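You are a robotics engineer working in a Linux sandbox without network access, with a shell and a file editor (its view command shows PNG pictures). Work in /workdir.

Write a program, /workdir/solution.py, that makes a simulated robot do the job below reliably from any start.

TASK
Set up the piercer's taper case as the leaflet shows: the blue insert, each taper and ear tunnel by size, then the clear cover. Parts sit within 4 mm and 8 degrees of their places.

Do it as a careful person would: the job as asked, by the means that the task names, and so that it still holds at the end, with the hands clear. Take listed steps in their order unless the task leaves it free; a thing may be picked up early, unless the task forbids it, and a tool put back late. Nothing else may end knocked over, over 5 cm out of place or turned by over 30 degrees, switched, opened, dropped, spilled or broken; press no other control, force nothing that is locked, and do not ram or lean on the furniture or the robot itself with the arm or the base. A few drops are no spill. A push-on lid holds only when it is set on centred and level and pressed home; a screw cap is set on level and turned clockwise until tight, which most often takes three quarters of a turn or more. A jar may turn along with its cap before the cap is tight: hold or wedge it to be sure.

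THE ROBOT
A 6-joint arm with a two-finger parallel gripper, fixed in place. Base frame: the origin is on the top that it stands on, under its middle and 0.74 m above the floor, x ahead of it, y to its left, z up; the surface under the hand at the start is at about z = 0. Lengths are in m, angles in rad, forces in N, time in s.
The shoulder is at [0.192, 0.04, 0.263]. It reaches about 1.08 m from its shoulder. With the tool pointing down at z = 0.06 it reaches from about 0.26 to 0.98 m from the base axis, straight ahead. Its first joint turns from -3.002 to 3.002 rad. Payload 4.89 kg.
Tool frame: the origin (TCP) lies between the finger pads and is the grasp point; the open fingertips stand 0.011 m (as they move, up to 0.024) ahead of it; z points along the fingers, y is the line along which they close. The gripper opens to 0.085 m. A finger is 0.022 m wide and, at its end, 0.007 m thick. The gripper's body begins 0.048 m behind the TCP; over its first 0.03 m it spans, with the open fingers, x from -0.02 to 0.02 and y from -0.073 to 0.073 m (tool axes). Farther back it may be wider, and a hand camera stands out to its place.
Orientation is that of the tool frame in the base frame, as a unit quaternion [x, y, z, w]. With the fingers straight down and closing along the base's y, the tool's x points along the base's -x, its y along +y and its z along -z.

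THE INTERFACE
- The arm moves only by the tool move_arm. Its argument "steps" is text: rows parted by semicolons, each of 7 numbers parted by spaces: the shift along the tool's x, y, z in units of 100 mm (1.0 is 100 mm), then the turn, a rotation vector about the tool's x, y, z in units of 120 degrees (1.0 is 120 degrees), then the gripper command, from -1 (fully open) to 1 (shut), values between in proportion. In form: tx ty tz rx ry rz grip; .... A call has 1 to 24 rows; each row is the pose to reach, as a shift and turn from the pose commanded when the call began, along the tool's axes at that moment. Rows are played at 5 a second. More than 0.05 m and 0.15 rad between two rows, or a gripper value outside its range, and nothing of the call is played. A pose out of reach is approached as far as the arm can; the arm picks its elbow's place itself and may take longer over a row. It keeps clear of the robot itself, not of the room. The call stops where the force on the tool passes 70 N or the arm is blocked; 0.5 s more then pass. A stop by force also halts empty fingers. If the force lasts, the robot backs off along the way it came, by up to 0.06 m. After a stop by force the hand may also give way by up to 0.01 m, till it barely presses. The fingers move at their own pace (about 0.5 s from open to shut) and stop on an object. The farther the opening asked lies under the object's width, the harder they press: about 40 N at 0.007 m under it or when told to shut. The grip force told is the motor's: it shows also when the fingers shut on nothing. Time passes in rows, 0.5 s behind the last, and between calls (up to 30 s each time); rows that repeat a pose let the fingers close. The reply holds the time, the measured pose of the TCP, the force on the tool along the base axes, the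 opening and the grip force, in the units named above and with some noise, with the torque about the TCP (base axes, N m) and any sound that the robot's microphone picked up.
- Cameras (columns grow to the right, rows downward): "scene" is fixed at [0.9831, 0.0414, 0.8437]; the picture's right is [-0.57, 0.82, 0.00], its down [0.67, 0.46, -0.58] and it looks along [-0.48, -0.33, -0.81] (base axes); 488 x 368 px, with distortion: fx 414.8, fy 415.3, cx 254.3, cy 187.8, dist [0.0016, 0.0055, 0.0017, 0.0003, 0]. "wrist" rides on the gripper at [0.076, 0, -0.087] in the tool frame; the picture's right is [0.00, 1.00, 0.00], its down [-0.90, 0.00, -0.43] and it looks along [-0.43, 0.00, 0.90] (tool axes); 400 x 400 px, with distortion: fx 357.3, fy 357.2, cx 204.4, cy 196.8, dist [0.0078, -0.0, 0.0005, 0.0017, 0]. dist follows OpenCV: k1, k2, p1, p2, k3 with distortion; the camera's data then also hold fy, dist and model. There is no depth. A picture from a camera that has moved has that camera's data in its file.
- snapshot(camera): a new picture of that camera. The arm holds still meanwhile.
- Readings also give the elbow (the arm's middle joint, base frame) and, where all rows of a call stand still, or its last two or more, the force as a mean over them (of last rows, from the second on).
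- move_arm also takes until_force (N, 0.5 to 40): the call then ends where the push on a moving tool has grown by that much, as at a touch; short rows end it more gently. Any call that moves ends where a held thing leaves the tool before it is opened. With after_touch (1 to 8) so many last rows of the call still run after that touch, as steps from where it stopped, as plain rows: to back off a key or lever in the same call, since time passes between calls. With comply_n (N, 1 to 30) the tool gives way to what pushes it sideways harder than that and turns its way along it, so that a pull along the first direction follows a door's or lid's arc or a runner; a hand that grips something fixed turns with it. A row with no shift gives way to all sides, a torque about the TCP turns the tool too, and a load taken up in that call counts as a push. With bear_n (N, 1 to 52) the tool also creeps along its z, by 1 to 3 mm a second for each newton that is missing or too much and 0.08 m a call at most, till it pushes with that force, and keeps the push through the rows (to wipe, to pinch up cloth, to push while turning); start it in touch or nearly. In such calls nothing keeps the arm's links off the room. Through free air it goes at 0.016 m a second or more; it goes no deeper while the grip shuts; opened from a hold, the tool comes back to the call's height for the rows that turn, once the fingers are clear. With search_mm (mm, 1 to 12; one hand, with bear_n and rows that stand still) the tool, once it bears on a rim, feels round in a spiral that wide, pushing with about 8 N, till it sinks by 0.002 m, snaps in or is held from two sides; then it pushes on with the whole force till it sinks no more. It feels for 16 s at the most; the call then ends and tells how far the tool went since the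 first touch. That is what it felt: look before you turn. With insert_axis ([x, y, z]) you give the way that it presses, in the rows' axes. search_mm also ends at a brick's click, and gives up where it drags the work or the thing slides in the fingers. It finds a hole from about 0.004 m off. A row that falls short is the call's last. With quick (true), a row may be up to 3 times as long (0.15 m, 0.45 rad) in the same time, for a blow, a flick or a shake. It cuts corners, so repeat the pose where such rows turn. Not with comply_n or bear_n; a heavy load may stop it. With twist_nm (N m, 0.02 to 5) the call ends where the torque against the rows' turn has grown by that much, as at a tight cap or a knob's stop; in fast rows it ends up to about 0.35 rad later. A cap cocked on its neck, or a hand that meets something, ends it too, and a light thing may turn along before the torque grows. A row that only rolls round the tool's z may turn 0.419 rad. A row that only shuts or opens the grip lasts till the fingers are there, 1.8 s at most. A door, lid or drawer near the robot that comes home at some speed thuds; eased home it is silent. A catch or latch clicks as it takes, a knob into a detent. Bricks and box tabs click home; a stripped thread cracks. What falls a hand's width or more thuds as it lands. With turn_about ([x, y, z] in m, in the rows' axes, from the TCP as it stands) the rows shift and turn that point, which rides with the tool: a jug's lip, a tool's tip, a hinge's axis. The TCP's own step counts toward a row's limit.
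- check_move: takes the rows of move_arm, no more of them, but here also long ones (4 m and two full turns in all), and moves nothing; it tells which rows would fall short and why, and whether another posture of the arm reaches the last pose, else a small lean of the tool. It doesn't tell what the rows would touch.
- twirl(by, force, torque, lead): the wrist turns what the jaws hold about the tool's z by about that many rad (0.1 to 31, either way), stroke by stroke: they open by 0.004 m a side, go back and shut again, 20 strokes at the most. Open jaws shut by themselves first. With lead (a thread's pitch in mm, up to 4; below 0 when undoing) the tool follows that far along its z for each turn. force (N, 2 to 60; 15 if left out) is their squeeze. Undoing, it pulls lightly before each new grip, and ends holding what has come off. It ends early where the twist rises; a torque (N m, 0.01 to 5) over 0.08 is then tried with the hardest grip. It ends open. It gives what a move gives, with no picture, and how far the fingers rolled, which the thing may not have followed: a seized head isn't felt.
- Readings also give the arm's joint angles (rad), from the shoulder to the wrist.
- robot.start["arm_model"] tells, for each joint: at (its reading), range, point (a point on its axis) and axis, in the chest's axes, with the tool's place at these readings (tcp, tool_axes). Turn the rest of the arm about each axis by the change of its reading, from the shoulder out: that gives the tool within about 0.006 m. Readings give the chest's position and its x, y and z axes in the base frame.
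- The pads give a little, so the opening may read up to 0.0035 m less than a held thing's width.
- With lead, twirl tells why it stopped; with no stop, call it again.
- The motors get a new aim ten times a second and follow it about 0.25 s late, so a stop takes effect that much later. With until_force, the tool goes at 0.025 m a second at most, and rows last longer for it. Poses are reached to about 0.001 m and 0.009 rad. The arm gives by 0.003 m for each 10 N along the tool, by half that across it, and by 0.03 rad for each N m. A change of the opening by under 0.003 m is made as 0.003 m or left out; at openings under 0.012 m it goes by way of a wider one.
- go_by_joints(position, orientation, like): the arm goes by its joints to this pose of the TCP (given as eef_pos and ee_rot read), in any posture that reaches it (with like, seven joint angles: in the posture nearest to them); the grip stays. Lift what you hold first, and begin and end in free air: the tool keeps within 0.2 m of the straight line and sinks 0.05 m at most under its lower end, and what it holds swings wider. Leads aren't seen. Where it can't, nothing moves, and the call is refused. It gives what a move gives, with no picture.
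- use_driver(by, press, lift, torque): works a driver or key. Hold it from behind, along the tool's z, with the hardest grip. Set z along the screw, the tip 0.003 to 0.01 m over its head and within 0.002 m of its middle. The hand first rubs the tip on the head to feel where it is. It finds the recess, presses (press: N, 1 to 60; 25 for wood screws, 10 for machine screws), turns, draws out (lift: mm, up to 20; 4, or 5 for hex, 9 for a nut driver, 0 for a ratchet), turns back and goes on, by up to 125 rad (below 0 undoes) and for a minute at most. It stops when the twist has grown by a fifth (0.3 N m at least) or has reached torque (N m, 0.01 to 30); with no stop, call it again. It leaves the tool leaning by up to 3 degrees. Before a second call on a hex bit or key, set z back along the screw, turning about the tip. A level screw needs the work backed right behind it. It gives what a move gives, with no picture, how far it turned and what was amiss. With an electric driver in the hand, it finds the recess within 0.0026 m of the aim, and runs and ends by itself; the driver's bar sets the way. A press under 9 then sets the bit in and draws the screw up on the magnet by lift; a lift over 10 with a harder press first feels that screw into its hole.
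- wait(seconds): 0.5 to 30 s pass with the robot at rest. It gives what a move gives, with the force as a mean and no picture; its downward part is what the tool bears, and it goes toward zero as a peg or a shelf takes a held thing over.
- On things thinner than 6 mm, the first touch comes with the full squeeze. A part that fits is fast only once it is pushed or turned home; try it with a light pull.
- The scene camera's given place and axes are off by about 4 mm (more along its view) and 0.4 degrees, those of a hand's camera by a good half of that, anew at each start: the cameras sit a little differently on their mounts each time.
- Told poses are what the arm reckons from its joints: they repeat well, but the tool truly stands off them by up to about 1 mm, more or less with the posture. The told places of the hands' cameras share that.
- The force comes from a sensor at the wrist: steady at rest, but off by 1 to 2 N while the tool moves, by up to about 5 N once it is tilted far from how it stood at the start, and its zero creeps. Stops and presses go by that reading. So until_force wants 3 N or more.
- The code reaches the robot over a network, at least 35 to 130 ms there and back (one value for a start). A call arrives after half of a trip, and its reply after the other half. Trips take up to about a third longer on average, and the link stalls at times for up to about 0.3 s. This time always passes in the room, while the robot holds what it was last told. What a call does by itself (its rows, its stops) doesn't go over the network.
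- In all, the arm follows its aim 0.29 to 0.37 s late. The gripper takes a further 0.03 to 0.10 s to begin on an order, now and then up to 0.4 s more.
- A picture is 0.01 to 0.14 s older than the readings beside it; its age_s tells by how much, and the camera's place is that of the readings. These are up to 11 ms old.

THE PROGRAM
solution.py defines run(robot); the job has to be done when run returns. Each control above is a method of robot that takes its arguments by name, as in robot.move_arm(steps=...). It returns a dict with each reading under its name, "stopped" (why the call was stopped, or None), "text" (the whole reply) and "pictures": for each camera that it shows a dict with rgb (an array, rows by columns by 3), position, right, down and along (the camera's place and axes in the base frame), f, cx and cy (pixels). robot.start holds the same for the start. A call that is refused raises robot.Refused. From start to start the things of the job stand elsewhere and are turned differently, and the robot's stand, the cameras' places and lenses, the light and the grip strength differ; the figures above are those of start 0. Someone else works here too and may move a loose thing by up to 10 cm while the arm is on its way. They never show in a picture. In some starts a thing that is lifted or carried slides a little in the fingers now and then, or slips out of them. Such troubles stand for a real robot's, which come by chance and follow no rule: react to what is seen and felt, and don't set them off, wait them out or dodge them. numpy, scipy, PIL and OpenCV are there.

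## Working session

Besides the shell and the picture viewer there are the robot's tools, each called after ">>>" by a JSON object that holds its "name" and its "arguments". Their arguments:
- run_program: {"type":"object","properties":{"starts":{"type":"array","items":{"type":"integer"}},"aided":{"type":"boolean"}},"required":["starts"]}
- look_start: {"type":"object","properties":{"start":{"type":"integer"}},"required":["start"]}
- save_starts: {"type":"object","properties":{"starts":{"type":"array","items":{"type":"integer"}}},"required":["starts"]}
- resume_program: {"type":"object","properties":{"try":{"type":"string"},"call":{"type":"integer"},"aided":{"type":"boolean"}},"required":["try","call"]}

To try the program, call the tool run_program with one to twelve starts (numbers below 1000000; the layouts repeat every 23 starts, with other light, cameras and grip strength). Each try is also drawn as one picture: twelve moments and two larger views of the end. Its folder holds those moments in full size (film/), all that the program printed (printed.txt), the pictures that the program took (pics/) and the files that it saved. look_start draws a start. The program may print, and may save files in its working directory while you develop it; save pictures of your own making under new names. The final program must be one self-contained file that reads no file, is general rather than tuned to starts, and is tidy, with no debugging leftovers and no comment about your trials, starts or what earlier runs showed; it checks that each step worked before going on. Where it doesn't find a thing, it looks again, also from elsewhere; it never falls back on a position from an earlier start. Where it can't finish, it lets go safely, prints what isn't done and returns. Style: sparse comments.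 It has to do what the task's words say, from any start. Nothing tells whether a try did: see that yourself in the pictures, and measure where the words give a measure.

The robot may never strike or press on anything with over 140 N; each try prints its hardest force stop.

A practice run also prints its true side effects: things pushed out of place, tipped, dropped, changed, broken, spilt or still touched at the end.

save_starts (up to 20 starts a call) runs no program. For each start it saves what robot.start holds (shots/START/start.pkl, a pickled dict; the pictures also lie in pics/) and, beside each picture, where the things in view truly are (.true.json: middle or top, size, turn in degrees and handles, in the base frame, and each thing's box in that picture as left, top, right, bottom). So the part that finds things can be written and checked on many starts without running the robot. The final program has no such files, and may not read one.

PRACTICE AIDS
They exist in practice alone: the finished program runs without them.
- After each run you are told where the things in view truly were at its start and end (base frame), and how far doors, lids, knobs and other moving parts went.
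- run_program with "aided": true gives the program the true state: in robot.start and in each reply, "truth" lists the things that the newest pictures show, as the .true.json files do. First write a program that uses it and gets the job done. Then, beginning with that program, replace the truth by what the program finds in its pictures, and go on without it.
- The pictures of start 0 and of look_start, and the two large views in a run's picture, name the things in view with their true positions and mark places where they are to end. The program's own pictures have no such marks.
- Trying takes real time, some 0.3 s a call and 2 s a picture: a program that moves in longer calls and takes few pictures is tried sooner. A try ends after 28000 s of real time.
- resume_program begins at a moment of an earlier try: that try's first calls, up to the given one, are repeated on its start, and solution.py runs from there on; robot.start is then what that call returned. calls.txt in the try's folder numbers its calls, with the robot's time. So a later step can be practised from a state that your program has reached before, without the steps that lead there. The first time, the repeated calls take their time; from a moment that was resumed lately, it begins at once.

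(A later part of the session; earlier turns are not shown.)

```bash
cd /workdir && ls && cat build.sh && wc -l src/*.py
```

```text
base0.py
body.py
build.sh
cache
cal0.npy
caseavg.npy
dev.py
drops.py
ds.py
ed.py
geo0.py
geo1.py
geo2.py
holds.pkl
m.png
m1.png
m2.png
mkresume.py
mont.py
mont2.py
pics
pk.py
rect.py
rep.py
runs
shots
show.py
slides.py
solution.py
src
src_v0
src_v1
src_v2
src_v3
src_v4
src_v5
src_v6
start0
t1.py
t10.py
t11.py
t12.py
t13.py
t14.py
t15.py
t16.py
t17.py
t18.py
t19.py
t19b.py
t2.py
t20.py
t21.py
t22.py
t23.py
t24.py
t25.py
t26.py
t27.py
t3.py
t30.py
t31.py
t32.py
t33.pkl
t33.py
t4.py
t5.py
t6.py
t7.py
t8.py
t9.py
tab.py
v
#!/bin/sh
cd /workdir
if [ "$1" = final ]; then cat src/[a-h]_*.py > solution.py; else cat src/[a-h]_*.py src/z_dev.py > solution.py; fi
python3 -c "import ast;ast.parse(open('solution.py').read())" && wc -l solution.py
   81 src/a_head.py
  163 src/b_arm.py
  124 src/c_view.py
  277 src/d_shape.py
    6 src/dev_log.py
  112 src/e_fit.py
   85 src/f_find.py
  186 src/g_plan.py
  529 src/h_job.py
   46 src/x_collect.py
   54 src/x_phys.py
   96 src/z_dev.py
 1759 total
```

```bash
cd /workdir && cat src/a_head.py src/b_arm.py src/c_view.py
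```

```text
"""Sets up the taper case: the insert, six tapers, six ear tunnels, then the cover."""
import copy
from collections import namedtuple
from itertools import islice

import cv2
import numpy as np
from scipy.spatial import KDTree
from scipy.spatial.transform import Rotation

MM = 1e-3
UP = np.array([0.0, 0.0, 1.0])


class Trouble(Exception):
    """A step did not work."""


class Lost(Trouble):
    """A thing is nowhere to be seen."""


def rot(vector):
    return cv2.Rodrigues(np.asarray(vector, float))[0]


def rotvec(matrix):
    return Rotation.from_matrix(matrix).as_rotvec()


def spin(yaw):
    return rot([0.0, 0.0, yaw])


def unit(v):
    return v / (np.linalg.norm(v, axis=-1, keepdims=True) + 1e-12)


def wrap(angle):
    return (angle + np.pi) % (2 * np.pi) - np.pi


def heading(v):
    return np.arctan2(v[1], v[0])


def grid(*axes):
    return np.stack(np.meshgrid(*axes, indexing="ij"), -1).reshape(-1, len(axes))


class Frame(namedtuple("Frame", "p R")):
    def __call__(self, points):
        return np.asarray(points) @ self.R.T + self.p

    def __matmul__(self, other):
        return Frame(self(other.p), self.R @ other.R)

    def inv(self):
        return Frame(-self.R.T @ self.p, self.R.T)

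    def moved(self, shift, turn=(0.0, 0.0, 0.0)):
        return Frame(self.p + shift, rot(turn) @ self.R)


class Pose(namedtuple("Pose", "p yaw lean")):
    """A tool pose with level jaws. The fingers point away from the camera's side along yaw,
    lean tips them that way, and yaw is not wrapped: it tells how far the wrist is wound."""

    @property
    def frame(self):
        return Frame(self.p, spin(self.yaw) @ rot([0.0, np.pi - self.lean, 0.0]))

    def shifted(self, shift):
        return self._replace(p=self.p + shift)

    def raised(self, z):
        return self._replace(p=np.r_[self.p[:2], max(z, self.p[2])])

    def toward(self, other, share):
        return Pose(*(a + share * (b - a) for a, b in zip(self, other)))


# ---------------------------------------------------------------- the arm

FULL_OPENING = 0.085
GIVE = 0.37 * MM  # how far the tool falls short of its aim for each newton


def fingertip(opening):
    """How far the fingertips stand ahead of the TCP."""
    return np.sqrt(0.0572 ** 2 - (opening / 2 - 0.0058) ** 2) - 0.0332


def hand_boxes(opening):
    """The hand as boxes (low corner, high corner) in the tool frame; the pads come first."""
    y, tip = opening / 2 / MM, fingertip(opening) / MM
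    knuckle = 59 + 14 * opening / FULL_OPENING
    finger = [(11, y, y + 7.5, tip - 38, tip), (8, y + 7, y + 15, tip - 38, tip - 13),
              (13, y + 3, y + 22, tip - 46, tip - 36), (20, y + 1, y + 31, tip - 60, tip - 44),
              (20, min(y, 12), (y + 31 + knuckle) / 2, -52, tip - 56), (20, 0, knuckle, -95, -48)]
    boxes = [((-x, min(s * a, s * b), top), (x, max(s * a, s * b), end))
             for x, a, b, top, end in finger for s in (1, -1)]
    boxes += [((-40, -42, -190), (40, 42, -78)), ((40, -24, -135), (105, 24, -76))]
    return np.array(boxes) * MM


def between(path, stride, turn):
    poses = []
    for a, b in zip(path, path[1:]):
        n = max(np.linalg.norm(b.p - a.p) / stride, np.hypot(b.yaw - a.yaw, b.lean - a.lean) / turn)
        n = max(1, int(np.ceil(n)))
        poses += [a.toward(b, k / n) for k in range(1, n + 1)]
    return poses


class Kinematics:
    # The first three joints keep the arm off the robot's body within these ranges.
    CLEAR_RANGES = ((-1.8, 1.8), (-0.55, 1.9), (0.3, 2.73))

    def __init__(self, start):
        model = start["arm_model"]
        self.joints = [i for i, axis in enumerate(model["axis"]) if np.any(axis)]
        chest = Frame(np.array(start["chest position"]), np.array(start["chest axes"]).T)
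        self.at = np.array(model["at"])[self.joints]
        self.axes = unit(np.array(model["axis"])[self.joints] @ chest.R.T)
        self.points = chest(np.array(model["point"])[self.joints])
        self.tool = chest @ Frame(np.array(model["tcp"]), np.array(model["tool_axes"]).T)
        self.limits = np.array(model["range"])[self.joints] + [0.04, -0.04]
        self.limits[:3] = self.CLEAR_RANGES
        self.seed = self.at + 0.0
        self.seed[1:5] = [0.5, 1.9, 2.4, np.pi / 2]

    def forward(self, q):
        R, t = np.tile(np.eye(3), (len(q), 1, 1)), np.zeros((len(q), 3))
        points, axes = [], []
        for axis, point, angle in zip(self.axes, self.points, (q - self.at).T):
            points.append(R @ point + t)
            axes.append(R @ axis)
            R = R @ Rotation.from_rotvec(np.outer(angle, axis)).as_matrix()
            t = points[-1] - R @ point
        return R @ self.tool.p + t, R @ self.tool.R, np.stack(points, 1), np.stack(axes, 1)

    def solve(self, poses):
        """For each pose: whether it is in reach, and where the joints are there."""
        p = np.array([pose.p for pose in poses])
        R = np.array([pose.frame.R for pose in poses])
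        wrist = p - 0.24 * R[:, :, 2]
        q = np.tile(self.seed, (len(p), 1))
        q[:, 0] = heading(wrist.T) - np.arcsin(0.13 / np.maximum(np.hypot(*wrist.T[:2]), 0.15))
        q[:, 5] = q[:, 0] - [pose.yaw for pose in poses]
        for _ in range(14):
            tcp, axes_now, points, axes = self.forward(q)
            error = np.c_[p - tcp, 0.3 * rotvec(R @ axes_now.transpose(0, 2, 1))]
            J = np.concatenate([np.cross(axes, tcp[:, None] - points), 0.3 * axes], 2)
            step = np.linalg.solve(J @ J.transpose(0, 2, 1) + 1e-4 * np.eye(6), J @ error[..., None])[..., 0]
            q += step / np.maximum(1.0, np.abs(step).max(1, keepdims=True) / 0.5)
        ok = (np.linalg.norm(error, axis=1) < MM) & (np.abs(np.sin(q[:, 4])) > 0.3)
        return ok & np.all((q > self.limits[:, 0]) & (q < self.limits[:, 1]), 1), points


class Arm:
    def __init__(self, robot):
        self.robot = robot
        self.kinematics = Kinematics(robot.start)
        self.opening, self.hold, self.slipped = robot.start["width"], 0.0, False
        self.read(robot.start)

    def read(self, reading):
        self.reading, self.width = reading, reading["width"]
        self.tool = Frame(np.array(reading["eef_pos"]), Rotation.from_quat(reading["ee_rot"]).as_matrix())

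    @property
    def pose(self):
        p, R = self.tool
        joints = self.reading["joint angles"]
        wound = joints[0] - joints[-1]
        yaw = wound + wrap(heading(R[:, 1]) - np.pi / 2 - wound)
        return Pose(p, yaw, np.arctan2(R[:, 2] @ spin(yaw)[:, 0], -R[2, 2]))

    def play(self, frames, **options):
        """Plays up to 24 rows; gives why they were not all reached, or None."""
        grip = np.clip(1 - 2 * self.opening / FULL_OPENING, -1, 1)
        rows = [self.tool.inv() @ frame for frame in frames]
        rows = [np.r_[row.p * 10, rotvec(row.R) / np.radians(120), grip] for row in rows]
        try:
            self.read(self.robot.move_arm(steps=";".join(" ".join(f"{v:.6f}" for v in row) for row in rows), **options))
        except self.robot.Refused as refusal:
            raise Trouble(f"a move was refused ({refusal})") from refusal
        if self.width < self.hold - 1.2 * MM or "left the tool" in (self.reading["stopped"] or ""):
            self.hold, self.slipped = self.width, True
            raise Trouble("the load slipped")
        return self.reading["stopped"] or ("out of reach" if "out of reach" in self.reading["text"] else None)

    def glide(self, frame, **options):
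        """A short move to any frame."""
        shift, turn = frame.p - self.tool.p, rotvec(frame.R @ self.tool.R.T)
        return self.play([self.tool.moved(share * shift, share * turn) for share in (0.25, 0.5, 0.75, 1, 1)], **options)

    def level_jaws(self):
        if abs(self.tool.R[2, 1]) > 0.04:
            self.glide(self.pose.frame.moved(3 * MM * UP))

    def move(self, *path):
        """Follows a path; with a load at half the pace and in short calls, each of which checks the hold."""
        self.level_jaws()
        stride, count = (0.022, 6) if self.hold else (0.044, 23)
        rows = [pose.frame for pose in between([self.pose, *path], stride, 0.135)]
        for i in range(0, len(rows), count):
            batch = rows[i:i + count]
            why = self.play(batch + batch[-1:])
            if why:
                raise Trouble(f"the move ended early ({why.split(';')[0]})")

    def feel(self, pose, force, stride=0.002):
        """Goes toward a pose till it touches something; gives how far short of it that was."""
        self.level_jaws()
        stride = max(stride, np.linalg.norm(pose.p - self.tool.p) / 22)
        rows = [row.frame for row in between([self.pose, pose], stride, 0.135)]
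        self.play(rows + rows[-1:], until_force=force)
        return np.linalg.norm(pose.p - self.tool.p)

    def approach(self, pose, slack=2.5 * MM):
        if self.feel(pose, 6, 0.004) > slack:
            raise Trouble("something is in the way")

    def press(self, pose, force):
        """Pushes down toward a pose and eases off again; gives how far above it the push ended."""
        aim = pose.p[2] - force * GIVE
        push = [self.tool.moved(z * UP) for z in np.linspace(0, aim - self.tool.p[2], 20)]
        stopped = self.play(push + 3 * push[-1:])
        height = self.tool.p[2]
        if not stopped:
            self.glide(self.tool.moved((height - aim) * UP))
        return height - pose.p[2]

    def set_opening(self, opening):
        self.opening, self.hold, self.slipped = opening, 0.0, False
        self.play([self.tool] * 3)

    def grip(self):
        self.set_opening(0.0)
        self.hold = self.width


# ---------------------------------------------------------------- pictures

Tint = namedtuple("Tint", "hue strength pure")
CELL = 0.002
CHART_CORNER, CHART_SIZE = np.array([-0.1, -0.7]), (650, 520)
CHART_PLACES = CHART_CORNER + CELL * np.dstack(np.meshgrid(*map(np.arange, CHART_SIZE)))


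def blur(image, sigma):
    return cv2.GaussianBlur(image, (0, 0), sigma)


def corners(low, high):
    return grid(*zip(low, high))


class Optics:
    """The hand camera's true seat and its colour cast."""

    def __init__(self, picture, tool):
        self.mount = Frame(camera_axes(picture).T @ (picture["position"] - tool.p), np.eye(3))
        self.casts = []

    @property
    def cast(self):
        return np.median(self.casts[:12], 0)


def camera_axes(picture):
    return Rotation.from_matrix(np.stack([picture[k] for k in ("right", "down", "along")], 1)).as_matrix()


class View:
    def __init__(self, picture, tool, width, optics):
        self.rgb, self.tool, self.optics = picture["rgb"], tool, optics
        self.seat = Frame(tool.p, camera_axes(picture))
        self.f = picture["f"]
        self.scale = np.array([self.f, picture.get("fy", self.f)])
        self.centre = np.array([picture["cx"], picture["cy"]])
        self.dist = picture.get("dist", np.zeros(5))
        self.clear = np.pad(np.ones(np.subtract(self.rgb.shape[:2], 6), np.uint8), 3)
        self.hide([tool(corners(*box)) for box in hand_boxes(width)[:-2]], 22 if width > 0.08 else 1)
        colours = self.rgb[self.clear > 0][::7] + np.float32(1)
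        self.level = np.median(colours)
        optics.casts.append(np.median(colours / colours.mean(1, keepdims=True), 0))
        self.layers = {}

    @property
    def camera(self):
        return self.seat @ self.optics.mount

    def project(self, points):
        local = self.camera.inv()(points)
        x, y = np.moveaxis(local[..., :2] / np.maximum(local[..., 2:], 0.01), -1, 0).clip(-2, 2)
        k1, k2, p1, p2, _ = self.dist
        r2 = x * x + y * y
        k = 1 + k1 * r2 + k2 * r2 * r2 + 2 * (p1 * y + p2 * x)
        return np.stack([x * k + p2 * r2, y * k + p1 * r2], -1) * self.scale + self.centre

    def hide(self, hulls, margin):
        for hull in hulls:
            outline = cv2.convexHull(np.round(self.project(hull)).astype(np.int32))
            cv2.fillConvexPoly(self.clear, outline, 0)
            cv2.polylines(self.clear, [outline], True, 0, 2 * margin)

    def without(self, hulls):
        view = copy.copy(self)
        view.clear = self.clear.copy()
        view.hide(hulls, 3)
        return view

    def shows(self, pixels):
        u, v = np.moveaxis(np.round(pixels).astype(int), -1, 0)
        return self.clear[v.clip(0, len(self.clear) - 1), u.clip(0, self.clear.shape[1] - 1)] > 0

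    def layer(self, tint):
        """Per pixel: how much of the tint it has, then the logarithms of red, green and blue."""
        if tint not in self.layers:
            image = blur(self.rgb / (self.optics.cast * self.level).astype(np.float32), 0.6)
            r, g, b = cv2.split(image)
            chroma = (r - (g + b) / 2 + 0.866j * (g - b)) * np.exp(-1j * np.radians(tint.hue))
            if tint.pure:
                amount = np.maximum(chroma.real - 1.5 * np.abs(chroma.imag), 0)
            else:
                amount = blur(chroma.real * g / (g * g + 0.2), 0.7)
            self.layers = {tint: np.dstack([amount / tint.strength, np.log(image + 0.08)]).astype(np.float32)}
        return self.layers[tint]

    def darkness(self, size):
        """How much darker each pixel is than the ground round it."""
        brightness = self.layer(WARM)[..., 1:].max(2)
        return cv2.morphologyEx(brightness, cv2.MORPH_BLACKHAT, np.ones((size, size), np.uint8))


def chart(views, paint, heights):
    """Lays paint(view) on level planes; gives the mean over the views, at the height where it is least."""
    images = [np.dstack([paint(view) * view.clear, view.clear]).astype(np.float32) for view in views]
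    means = []
    for z in heights:
        total = 0
        for view, image in zip(views, images):
            world = view.camera.inv()
            lens = np.r_[np.c_[np.diag(view.scale), view.centre], [[0, 0, 1]]]
            plane = np.c_[world.R[:, :2] * CELL, world(np.r_[CHART_CORNER, z])]
            total = total + cv2.warpPerspective(image, lens @ plane, CHART_SIZE,
                                                flags=cv2.INTER_LINEAR | cv2.WARP_INVERSE_MAP)
        means.append(total[..., 0] / (total[..., 1] + 0.05))
    return np.min(means, 0)


def peaks(score, count, apart):
    """The best cells of a chart."""
    score = score.copy()
    for _ in range(count):
        cell = cv2.minMaxLoc(score)[3]
        yield cell[::-1]
        cv2.circle(score, cell, int(apart / CELL), -1e3, -1)


WARM = Tint(45, 0.05, False)
TEAL = Tint(165, 0.03, False)
COLOURS = [Tint(hue, 0.4, True) for hue in (274, 213, 144, 43, 337)] + [WARM]
```

```bash
cd /workdir && cat src/d_shape.py src/e_fit.py src/f_find.py
```

```text
# ---------------------------------------------------------------- the things

# Edges: the thing's tint ends, anything changes, it is darker inside, a dark line, a bright line.
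TINT, STEP, SHADE, LINE, GLEAM = range(5)
COLUMNS = np.array([-88, -56, -22, 13, 49, 86]) * MM
FLOOR, PEG_ROW, INSERT_ROW = np.array([4, -24, 22]) * MM


class Edges(namedtuple("Edges", "points tangents outward kinds")):
    def where(self, keep):
        return Edges(*(part[keep] for part in self))


def join(parts):
    return Edges(*map(np.concatenate, zip(*parts)))


def spokes(count):
    angles = (np.arange(count) + 0.5) * 2 * np.pi / count
    return np.c_[np.cos(angles), np.sin(angles), 0 * angles]


def circle(centre, radius, kind, rise=0.0, count=24):
    out = spokes(count)
    return Edges(centre + radius * out, np.cross(UP, out), out + rise * UP, np.full(count, kind))


def segment(a, b, outward, kind, pitch):
    count = max(2, int(np.linalg.norm(b - a) / pitch))
    points = a + np.outer((np.arange(count) + 0.5) / count, b - a)
    return Edges(points, np.tile(b - a, (count, 1)), np.tile(outward, (count, 1)), np.full(count, kind))


def rectangle(centre, half, kind, pitch):
    ends = centre + np.array([[1, 1, 0], [-1, 1, 0], [-1, -1, 0], [1, -1, 0]]) * np.r_[half[:2], 0]
    return join([segment(a, b, np.cross(b - a, UP), kind, pitch) for a, b in zip(ends, np.roll(ends, -1, 0))])


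def box_outline(low, high, eye, kind, pitch):
    """The edges of a box that part the faces turned to the eye from the others."""
    faces = [(axis, side, np.eye(3)[axis] * (2 * side - 1)) for axis in range(3) for side in (0, 1)]
    seen = [(eye - (low, high)[side]) @ normal > 0 for _, side, normal in faces]
    parts = []
    for (i, s, first), front in zip(faces, seen):
        for (j, t, second), also in zip(faces, seen):
            if front and not also and i != j:
                ends = np.array([low, high])
                ends[:, i], ends[:, j] = ends[s, i], ends[t, j]
                parts.append(segment(*ends, first + second, kind, pitch))
    return join(parts)


def box_skin(low, high, pitch):
    points = grid(*(np.linspace(a, b, int((b - a) / pitch) + 2) for a, b in zip(low, high)))
    return points[np.any((points == low) | (points == high), 1)]


class Shape:
    """Its origin is the middle of its underside. A part is gripped over its width at the height middle,
    with the fingertips at the height tips, and goes into its seat by depth, under the force push.
    A fit of the quality plain is believed anywhere, one of faint where the thing is expected, one of dim in its seat.
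    It rights itself from a tilt of steady, and is carried no lower than carry."""
    round = steel = False
    plain, faint, dim = 0.3, 0.22, 0.3
    steady, carry, viewing_height = 0.1, 0.055, 0.28


class Block(Shape):
    turns = np.radians(np.arange(0, 180, 3))

    def __init__(self, size, tint, shade):
        self.size, self.tint, self.shade = np.array(size) * MM, tint, shade
        self.high = self.size * [0.5, 0.5, 1]
        self.low = self.high - self.size
        self.hull = corners(self.low, self.high)
        self.skin = box_skin(self.low, self.high, 5 * MM)

    def edges(self, eye):
        return box_outline(self.low, self.high, eye, TINT, 6 * MM)

    def chart(self, views):
        return chart(views, self.paint, (0, self.size[2]))

    def paint(self, view):
        return (view.layer(self.tint)[..., 0] - self.shade).clip(-0.4, 0.4)

    def pattern(self, points):
        """What the chart should and should not show round the origin."""
        outside = np.max(np.abs(points) - self.high[:2], -1)
        return outside < 0, (outside > 0) & (outside < 12 * MM)


class Insert(Block):
    turns = np.radians(np.arange(0, 360, 3))
    width, middle, tips, depth, play = np.array([38, 11, 7, 5, 0]) * MM
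    plain, faint, dim, push = 0.6, 0.4, 0.4, 20

    def __init__(self):
        super().__init__((214, 38, 15), COLOURS[1], 0.7)

    def edges(self, eye):
        holes = [circle([x, 0, self.size[2]], (5.3 + i) * MM, SHADE) for i, x in enumerate(COLUMNS)]
        return join([box_outline(self.low, self.high, eye, TINT, 4 * MM), *holes])


class Case(Block):
    turns = Insert.turns

    def __init__(self):
        super().__init__((242, 116, 14), WARM, 0)
        ribs = rectangle([0, INSERT_ROW, 7.5 * MM], np.array([109.5, 21.5]) * MM, GLEAM, 5 * MM)
        ribs = ribs.where(np.any(np.abs(ribs.points[:, :2] - [0, INSERT_ROW]) < [0.098, 0.013], 1))
        rim = rectangle(12 * MM * UP, np.array([119.7, 56.6]) * MM, GLEAM, 7 * MM)
        parts, floor = [ribs, rim], self.skin[self.skin[:, 2] == 0] + FLOOR * UP
        skin = [floor, ribs.points + 1.5 * MM * (unit(ribs.outward) + UP)]
        skin += [rim.points + side * unit(rim.outward) for side in (-1.5 * MM, 1.5 * MM)]
        for i, x in enumerate(COLUMNS):
            label = np.array([x, -44 * MM, FLOOR + 0.3 * MM])
            peg = circle([x, PEG_ROW, self.size[2]], (2 + i) * MM, STEP, count=8 + 3 * i)
            letters = rectangle(label + np.array([5.1, -0.45, 0]) * MM, np.array([6.4, 1.9]) * MM, SHADE, 1.2 * MM)
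            digits = rectangle(label + np.array([-7.6, 0.05, 0]) * MM, np.array([3.5, 2.55]) * MM, SHADE, 1.5 * MM)
            parts += [peg, letters, digits]
            skin += [peg.points + out * MM * peg.outward for out in (0.5, -1.5, -3.5)]
        self.marks, self.skin = join(parts), np.concatenate(skin)

    def edges(self, eye):
        return self.marks

    def chart(self, views):
        return chart(views, lambda view: view.darkness(7).clip(0, 0.3), [7 * MM])

    def pattern(self, points):
        gap = KDTree(self.marks.points[:, :2]).query(points)[0]
        return gap < 4 * MM, (gap > 6 * MM) & (gap < 20 * MM)


class LinedCase(Case):
    """The case with the insert in it."""
    plain, faint, seat = 0.45, 0.3, np.array([0, INSERT_ROW, FLOOR])

    def __init__(self):
        super().__init__()
        self.insert = Insert()
        self.tint = self.insert.tint

    def edges(self, eye):
        lining = self.insert.edges(eye - self.seat)
        aside = np.any(np.abs(self.marks.points - self.seat)[:, :2] > self.insert.high[:2] + 8 * MM, 1)
        return join([self.marks.where(aside), lining._replace(points=lining.points + self.seat)])

    def chart(self, views):
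        return self.insert.chart(views)

    def pattern(self, points):
        return self.insert.pattern(points - self.seat[:2])


class Rack(Block):
    cups, brim = grid([-55.5, 0, 55.5], [-29, 29], [0]) * MM, 18 * MM

    def __init__(self):
        super().__init__((172, 116, 6), WARM, 0.6)

    def add_cups(self, feet):
        """A cup is as wide as the taper with its foot in it needs; an empty one counts as the widest."""
        for cup in self.cups:
            number = min([5, *np.flatnonzero(np.linalg.norm(feet - cup, axis=1) < 0.015)])
            rim = cup + (9.3 + number) * MM * spokes(24)
            self.skin = np.r_[self.skin, rim + (self.brim - 6 * MM) * UP, rim + self.brim * UP]


class Cover(Block):
    width, middle, tips, depth, play = np.array([16, 108, 101, 10, 2]) * MM
    plain, faint, push = 0.42, 0.36, 10

    def __init__(self):
        super().__init__((233, 107, 90), TEAL, 0.6)
        handle = np.array([[-26, -8, 90], [26, 8, 116]]) * MM
        self.hull = np.r_[self.hull, corners(*handle)]
        self.skin = np.r_[self.skin, box_skin(*handle, 5 * MM)]

    def edges(self, eye):
        handle = rectangle(116 * MM * UP, np.array([23.5, 5.5]) * MM, STEP, 1.2 * MM)
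        return join([super().edges(eye), handle])


class Leaflet(Block):
    """It stands like a tent, with the printed side toward its -y."""
    turns = Insert.turns

    def __init__(self):
        super().__init__((420, 193, 265), WARM, 0.6)
        skin = box_skin(self.low - [0.03, 0, 0], self.high + [0.03, 0, 0], 12 * MM)
        self.hull, self.skin = (np.c_[x, y * (1 - z / self.size[2]), z] for x, y, z in (self.hull.T, skin.T))

    def edges(self, eye):
        feet, ridge = self.hull[[0, 4]], self.hull[[1, 5]]
        sides = [segment(a, b, a * [1, 0, 0], TINT, 8 * MM) for a, b in zip(feet, ridge)]
        return join([segment(*feet, feet.mean(0), TINT, 8 * MM), *sides])

    def chart(self, views):
        return chart(views, self.paint, [0])

    def pattern(self, points):
        front = points[..., 1] < self.low[1] + 0.03
        return [part & front for part in super().pattern(points)]


class Round(Shape):
    """A turned shape, given by heights and radii in mm."""
    round, bore, faint, viewing_height = True, 0.0, 0.12, 0.22

    def __init__(self, number, heights, radii):
        self.number, self.tint = number, COLOURS[number]
        self.steel = self.tint is WARM
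        self.heights, self.radii = np.array(heights) * MM, np.array(radii) * MM
        self.length = self.heights[-1]
        levels = np.linspace(0, self.length, int(self.length / 0.004) + 1)
        self.hull = self.skin = np.concatenate([self.radius(z) * spokes(12) + z * UP for z in levels])

    def radius(self, z):
        return np.interp(z, self.heights, self.radii)

    def contour(self, eye, levels, kind):
        """The lines along which the side turns away from the eye."""
        r = self.radius(levels)
        slope = (self.radius(levels + 1e-4) - r) / 1e-4
        cosine = (r + slope * (eye[2] - levels)) / (np.hypot(*eye[:2]) + 1e-9)
        sides = []
        for angle in heading(eye) + np.outer([1, -1], np.arccos(cosine.clip(-1, 1))):
            out = np.c_[np.cos(angle), np.sin(angle), 0 * angle]
            side = Edges(r[:, None] * out + np.outer(levels, UP), slope[:, None] * out + UP, out, np.full(len(r), kind))
            sides.append(side.where(np.abs(cosine) < 0.95))
        return join(sides)

    def visible(self, edges, eye):
        """Leaves out what the shape hides itself, and outline that lies in front of it."""
        probes = edges.points + 0.4 * MM * unit(edges.outward) * np.where(edges.kinds == SHADE, -1, 1)[:, None]
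        steps = np.linspace(-1, 1, 60) ** 3 * 1.2 * self.length
        x, y, z = (probes[:, None] + steps[:, None] * unit(eye - probes)[:, None]).T
        r = np.hypot(x, y)
        solid = (z > 0) & (z < self.length) & (r < self.radius(z)) & (r > self.bore)
        return edges.where(~solid[steps > 0].any(0) & ~(solid.any(0) & (edges.kinds == TINT)))


class Taper(Round):
    middle, tips, depth = np.array([24, 17.5, 15]) * MM
    plain, steady, carry = 0.36, 0.16, 0.08

    def __init__(self, number):
        super().__init__(number, (0, 32, 69.3 + 2.8 * number), (5 + number, 5 + number, 2.1))
        self.width, self.dim = (11.7 + 2 * number) * MM, 0.2 if self.steel else 0.06

    def edges(self, eye):
        side = STEP if self.steel else TINT
        levels = np.r_[13, 16, 24, 32.5:self.length / MM:5] * MM
        rings = [circle(z * MM * UP, self.width / 2 - 0.4 * MM, LINE) for z in (20.5, 28.5)]
        tip = circle(self.length * UP, self.radii[-1], side, 1, 8)
        return self.visible(join([self.contour(eye, levels, side), tip, *rings]), eye)


class Tunnel(Round):
    middle, tips, depth = np.array([8, 1.5, 10]) * MM
    plain, steady = 0.48, 0.46

    def __init__(self, number):
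        super().__init__(number, (0, 4, 12, 16), np.array([6.85, 5, 5, 6.85]) + number)
        self.width, self.bore = 2 * self.radii[0], (4.05 + number) * MM

    def edges(self, eye):
        side = STEP if self.steel else TINT
        parts = [self.contour(eye, np.array([2, 5, 7, 9, 11, 14]) * MM, side)]
        for z, rise in ((0, -1), (self.length, 1)):
            parts += [circle(z * UP, self.width / 2, side, rise), circle(z * UP, self.bore, SHADE, -rise)]
        return self.visible(join(parts), eye)


# ---------------------------------------------------------------- fitting a shape to pictures

Fit = namedtuple("Fit", "frame quality")


class Trace:
    """A shape's edges as one view should show them."""

    def __init__(self, shape, frame, view):
        camera = view.camera
        edges = shape.edges(frame.inv()(camera.p))
        self.view, self.image, self.kinds = view, view.layer(shape.tint), edges.kinds
        self.points = frame(edges.points)
        normals = unit(np.cross(edges.tangents @ frame.R.T, self.points - camera.p))
        self.normals = normals * np.sign(np.sum(normals * (edges.outward @ frame.R.T), 1, keepdims=True))
        flat = self.normals @ camera.R[:, :2]
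        self.across = unit(flat)
        self.pixel = (self.points - camera.p) @ camera.R[:, 2] * np.linalg.norm(flat, axis=1) / view.f
        self.pixels = view.project(self.points)
        self.shown = view.shows(self.pixels)

    def respond(self, pixels):
        """How plainly each edge shows at these pixels; 1 is plain."""
        span = np.where(self.kinds >= LINE, np.maximum(1.8, 1.5 * MM / (np.abs(self.pixel) + 1e-6)), 1.2)
        inner, middle, outer = (cv2.remap(self.image, (pixels + (k * span)[:, None] * self.across).astype(np.float32),
                                          None, cv2.INTER_LINEAR) for k in (-1, 0, 1))
        inside, on, outside = (np.maximum(np.maximum(s[..., 1], s[..., 2]), s[..., 3]) for s in (inner, middle, outer))
        change = inner - outer
        return np.choose(self.kinds, [change[..., 0] / 0.6, np.linalg.norm(change[..., 1:], axis=-1) / 0.35,
                                      (outside - inside) / 0.2, (np.minimum(inside, outside) - on) / 0.15,
                                      (on - np.maximum(inside, outside)) / 0.15])

    def offsets(self, reach):
        """How far outward each edge really lies, and how sure that is."""
        steps = np.arange(-reach - 1, reach + 1.1, 0.33)[:, None]
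        response = self.respond(self.pixels + steps[..., None] * self.across)
        best = np.argmax(np.tanh(response / 2) * np.exp(-0.3 * (steps / reach) ** 2), 0)
        top = response[best, np.arange(len(best))]
        share = np.maximum(response - 0.7 * top, 0) * (np.abs(steps - steps[best, 0]) < 1.5)
        offset = (share * steps).sum(0) / (share.sum(0) + 1e-9)
        return offset, np.tanh(np.maximum(top, 0)) ** 2 * self.shown * (np.abs(offset) < reach)


def facing(views, shape, frame):
    return [view for view in views if view.shows(view.project(frame(shape.skin[::7]))).mean() > 0.15]


def slide(shape, frame, views, reach=0.0, step=1.5 * MM):
    """The best of all level shifts of a frame within reach."""
    steps = np.arange(-int(reach / step), int(reach / step) + 1) * step
    shifts = grid(steps, steps, [0.0])
    total, count = np.zeros(len(shifts)), 20.0
    for view in views:
        trace = Trace(shape, frame, view)
        pixels = view.project(trace.points + shifts[:, None])
        shown = view.shows(pixels)
        total, count = total + (np.tanh(trace.respond(pixels)) * shown).sum(1), count + shown.sum(1)
    best = np.argmax(total / count)
    return Fit(frame.moved(shifts[best]), (total / count)[best])


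def refine(shape, seed, views, spread, axes=np.eye(3), reaches=(4, 3, 2, 1.5, 1.5), mount_spread=None):
    """Pulls a frame onto the edges in the views. Spread is how far it is free to shift (mm) and to
    turn (degrees) about the axes; with mount_spread the camera's seat is corrected along with it."""
    freedom = np.r_[spread, np.zeros(6) if mount_spread is None else mount_spread]
    freedom = freedom * np.tile(np.repeat([MM, np.radians(1)], 3), 2)
    pivot = seed(shape.hull.mean(0))
    frame, change = seed, np.zeros(12)
    for reach in reaches if views else ():
        rows, misses, weights = [], [], []
        for view in views:
            trace, camera = Trace(shape, frame, view), view.camera
            offset, sure = trace.offsets(reach)
            n, points = trace.normals, trace.points
            rows.append(np.c_[n @ axes, np.cross(points - pivot, n) @ axes, -n @ camera.R,
                              -np.cross(points - camera.p, n) @ camera.R] * freedom / trace.pixel[:, None])
            misses.append(offset)
            weights.append(sure)
        J, miss, sure = map(np.concatenate, (rows, misses, weights))
        step, weight = np.zeros(12), sure
        for _ in range(4):
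            step = np.linalg.solve(J.T * weight @ J + np.eye(12), J.T * weight @ miss - change)
            weight = sure / (1 + ((miss - J @ step) / (0.3 * reach)) ** 2)
        change += step
        shift, turn, _, _ = (change * freedom).reshape(4, 3)
        turn = rot(axes @ turn)
        frame = Frame(pivot + axes @ shift + turn @ (seed.p - pivot), turn @ seed.R)
        if mount_spread is not None:
            _, _, shift, turn = (step * freedom).reshape(4, 3)
            views[0].optics.mount = views[0].optics.mount @ Frame(shift, rot(turn))
    return slide(shape, frame, views)


def best_of(fits):
    return max(fits, key=lambda fit: fit.quality, default=Fit(None, -1.0))


def calibrate(shape, frame, views):
    """Finds the camera's seat from views of one thing with the wrist rolled differently."""
    optics, seen, turns = views[0].optics, [], np.radians([0, -0.8, 0.8, -1.6, 1.6])
    for view in views:
        tries = [frame.moved(z * MM * UP, turn * UP) for z in range(-9, 10, 3) for turn in turns]
        rough = best_of(slide(shape, start, [view], 14 * MM, 1.2 * MM) for start in tries)
        seen.append(refine(shape, rough.frame, [view], (2, 2, 3, 0, 0, 1)).frame)
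        frame, turns = Frame(frame.p, seen[-1].R), [0.0]
    rows = np.concatenate([np.c_[np.eye(3)[:, :2], -view.seat.R] for view in views])
    both = np.linalg.lstsq(rows, np.concatenate([own.p - frame.p for own in seen]), rcond=None)[0]
    optics.mount = optics.mount.moved(both[2:])
    return refine(shape, frame.moved(np.r_[both[:2], 0]), views, (3, 3, 0, 0, 0, 1),
                  reaches=(3, 3, 2, 2, 1.5, 1.5), mount_spread=[2] * 3 + [0.2] * 3)


# ---------------------------------------------------------------- finding things

LEVEL = np.array([1, 1, 0, 0, 0, 1])
FREE = np.array([3, 3, 2, 8, 8, 8])


def standing(place, z, yaw=0.0):
    return Frame(np.r_[place[:2], z], spin(yaw))


def tilt(frame):
    return np.arccos(np.clip(frame.R[2, 2], -1, 1))


def block_seeds(shape, views, count):
    """Where the shape's pattern matches the chart best."""
    image = shape.chart(views)
    half = int((np.hypot(*shape.high[:2]) + 0.02) / CELL)
    steps = np.arange(-half, half + 1) * CELL
    wanted, unwanted = shape.pattern(np.dstack(np.meshgrid(steps, steps)))
    pattern = blur((wanted / wanted.sum() - unwanted / unwanted.sum()).astype(np.float32), 0.8)
    best, yaws = np.full_like(image, -9), np.zeros_like(image)
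    for yaw in shape.turns:
        turned = cv2.warpAffine(pattern, cv2.getRotationMatrix2D((half, half), -np.degrees(yaw), 1), pattern.shape)
        score = cv2.filter2D(image, -1, turned, borderType=cv2.BORDER_CONSTANT)
        yaws[score > best] = yaw
        best = np.maximum(best, score)
    return [standing(CHART_PLACES[cell], 0, yaws[cell]) for cell in peaks(best, count, 0.03)]


def settle_block(shape, seed, views, reach, turns=(0,)):
    views = facing(views, shape, seed)
    rough = best_of(slide(shape, seed.moved(0, np.radians(turn) * UP), views, reach) for turn in turns)
    return refine(shape, rough.frame, views, 3 * LEVEL)


def round_seeds(shape, views, lying, area):
    """Spots of the shape's colour; for steel, dark spots or a standing taper's dark rings."""
    height = shape.width / 2 if lying else shape.middle + 3 * MM
    radius, ringed = shape.width / 2 / CELL, isinstance(shape, Taper)
    if shape.steel:
        image = chart(views, lambda view: view.darkness(7 if ringed else 21).clip(0, 0.6), [height])
    else:
        image = chart(views, lambda view: view.layer(shape.tint)[..., 0].clip(0, 1), [height])
    if shape.steel and ringed and not lying:
        r = np.hypot(*np.mgrid[-15:16, -15:16])
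        ring, beyond = np.exp(-(r - radius) ** 2), (r > 1.5 * radius) & (r < 15)
        score = cv2.filter2D(image, -1, ring / ring.sum() - beyond / beyond.sum())
    else:
        score = blur(image, 0.7 * radius) - (1 + shape.steel) * blur(image, 2 * radius)
    return [CHART_PLACES[cell] for cell in peaks(score * area, 8, 0.02) if score[cell] > 0.005]


def resting(shape, place, floor, lean=0.0, yaw=0.0):
    """The shape with its middle over a place, leaning that much toward yaw, and touching the floor."""
    R = spin(yaw) @ rot([0, lean, 0])
    return Frame(np.r_[place[:2] - shape.middle * R[:2, 2], floor - (shape.hull @ R[2]).min()], R)


def settle_round(shape, place, views, floors, reach, lying):
    if isinstance(shape, Taper):
        leans = [(np.pi / 2, yaw) for yaw in np.arange(32) * np.pi / 16] if lying else [(0, 0)]
    elif lying:
        leans = [(np.pi / 2, yaw) for yaw in np.arange(8) * np.pi / 8]
    else:
        leans = [(0, 0)] + [(0.4, yaw) for yaw in np.arange(6) * np.pi / 3]
    seeds = [resting(shape, place, floor, *lean) for floor in floors for lean in leans]
    views = facing(views, shape, seeds[0])
    rough = sorted((slide(shape, seed, views, reach, max(1.5 * MM, reach / 9)) for seed in seeds),
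                   key=lambda fit: -fit.quality)
    fit = best_of(refine(shape, fit.frame, views, FREE, reaches=(3, 2, 2, 1.5, 1.5))
                  for fit in rough[:3] if fit.quality > 0.1)
    if fit.frame is None:
        return fit
    if tilt(fit.frame) < 0.6:
        floor = min(floors, key=lambda z: abs(z - fit.frame.p[2]))
        plumb = refine(shape, standing(fit.frame(shape.middle * UP), floor), views, 2 * LEVEL)
        propped = len(floors) > 1 and tilt(fit.frame) > 0.14
        fit = plumb if plumb.quality > fit.quality - (0.03 if propped else 0.12) else fit
    if shape.steel and isinstance(shape, Taper):
        clutter = np.mean([slide(shape, fit.frame.moved(4 * MM * aside), views).quality for aside in spokes(8)])
        return Fit(fit.frame, fit.quality - clutter)
    return fit
```

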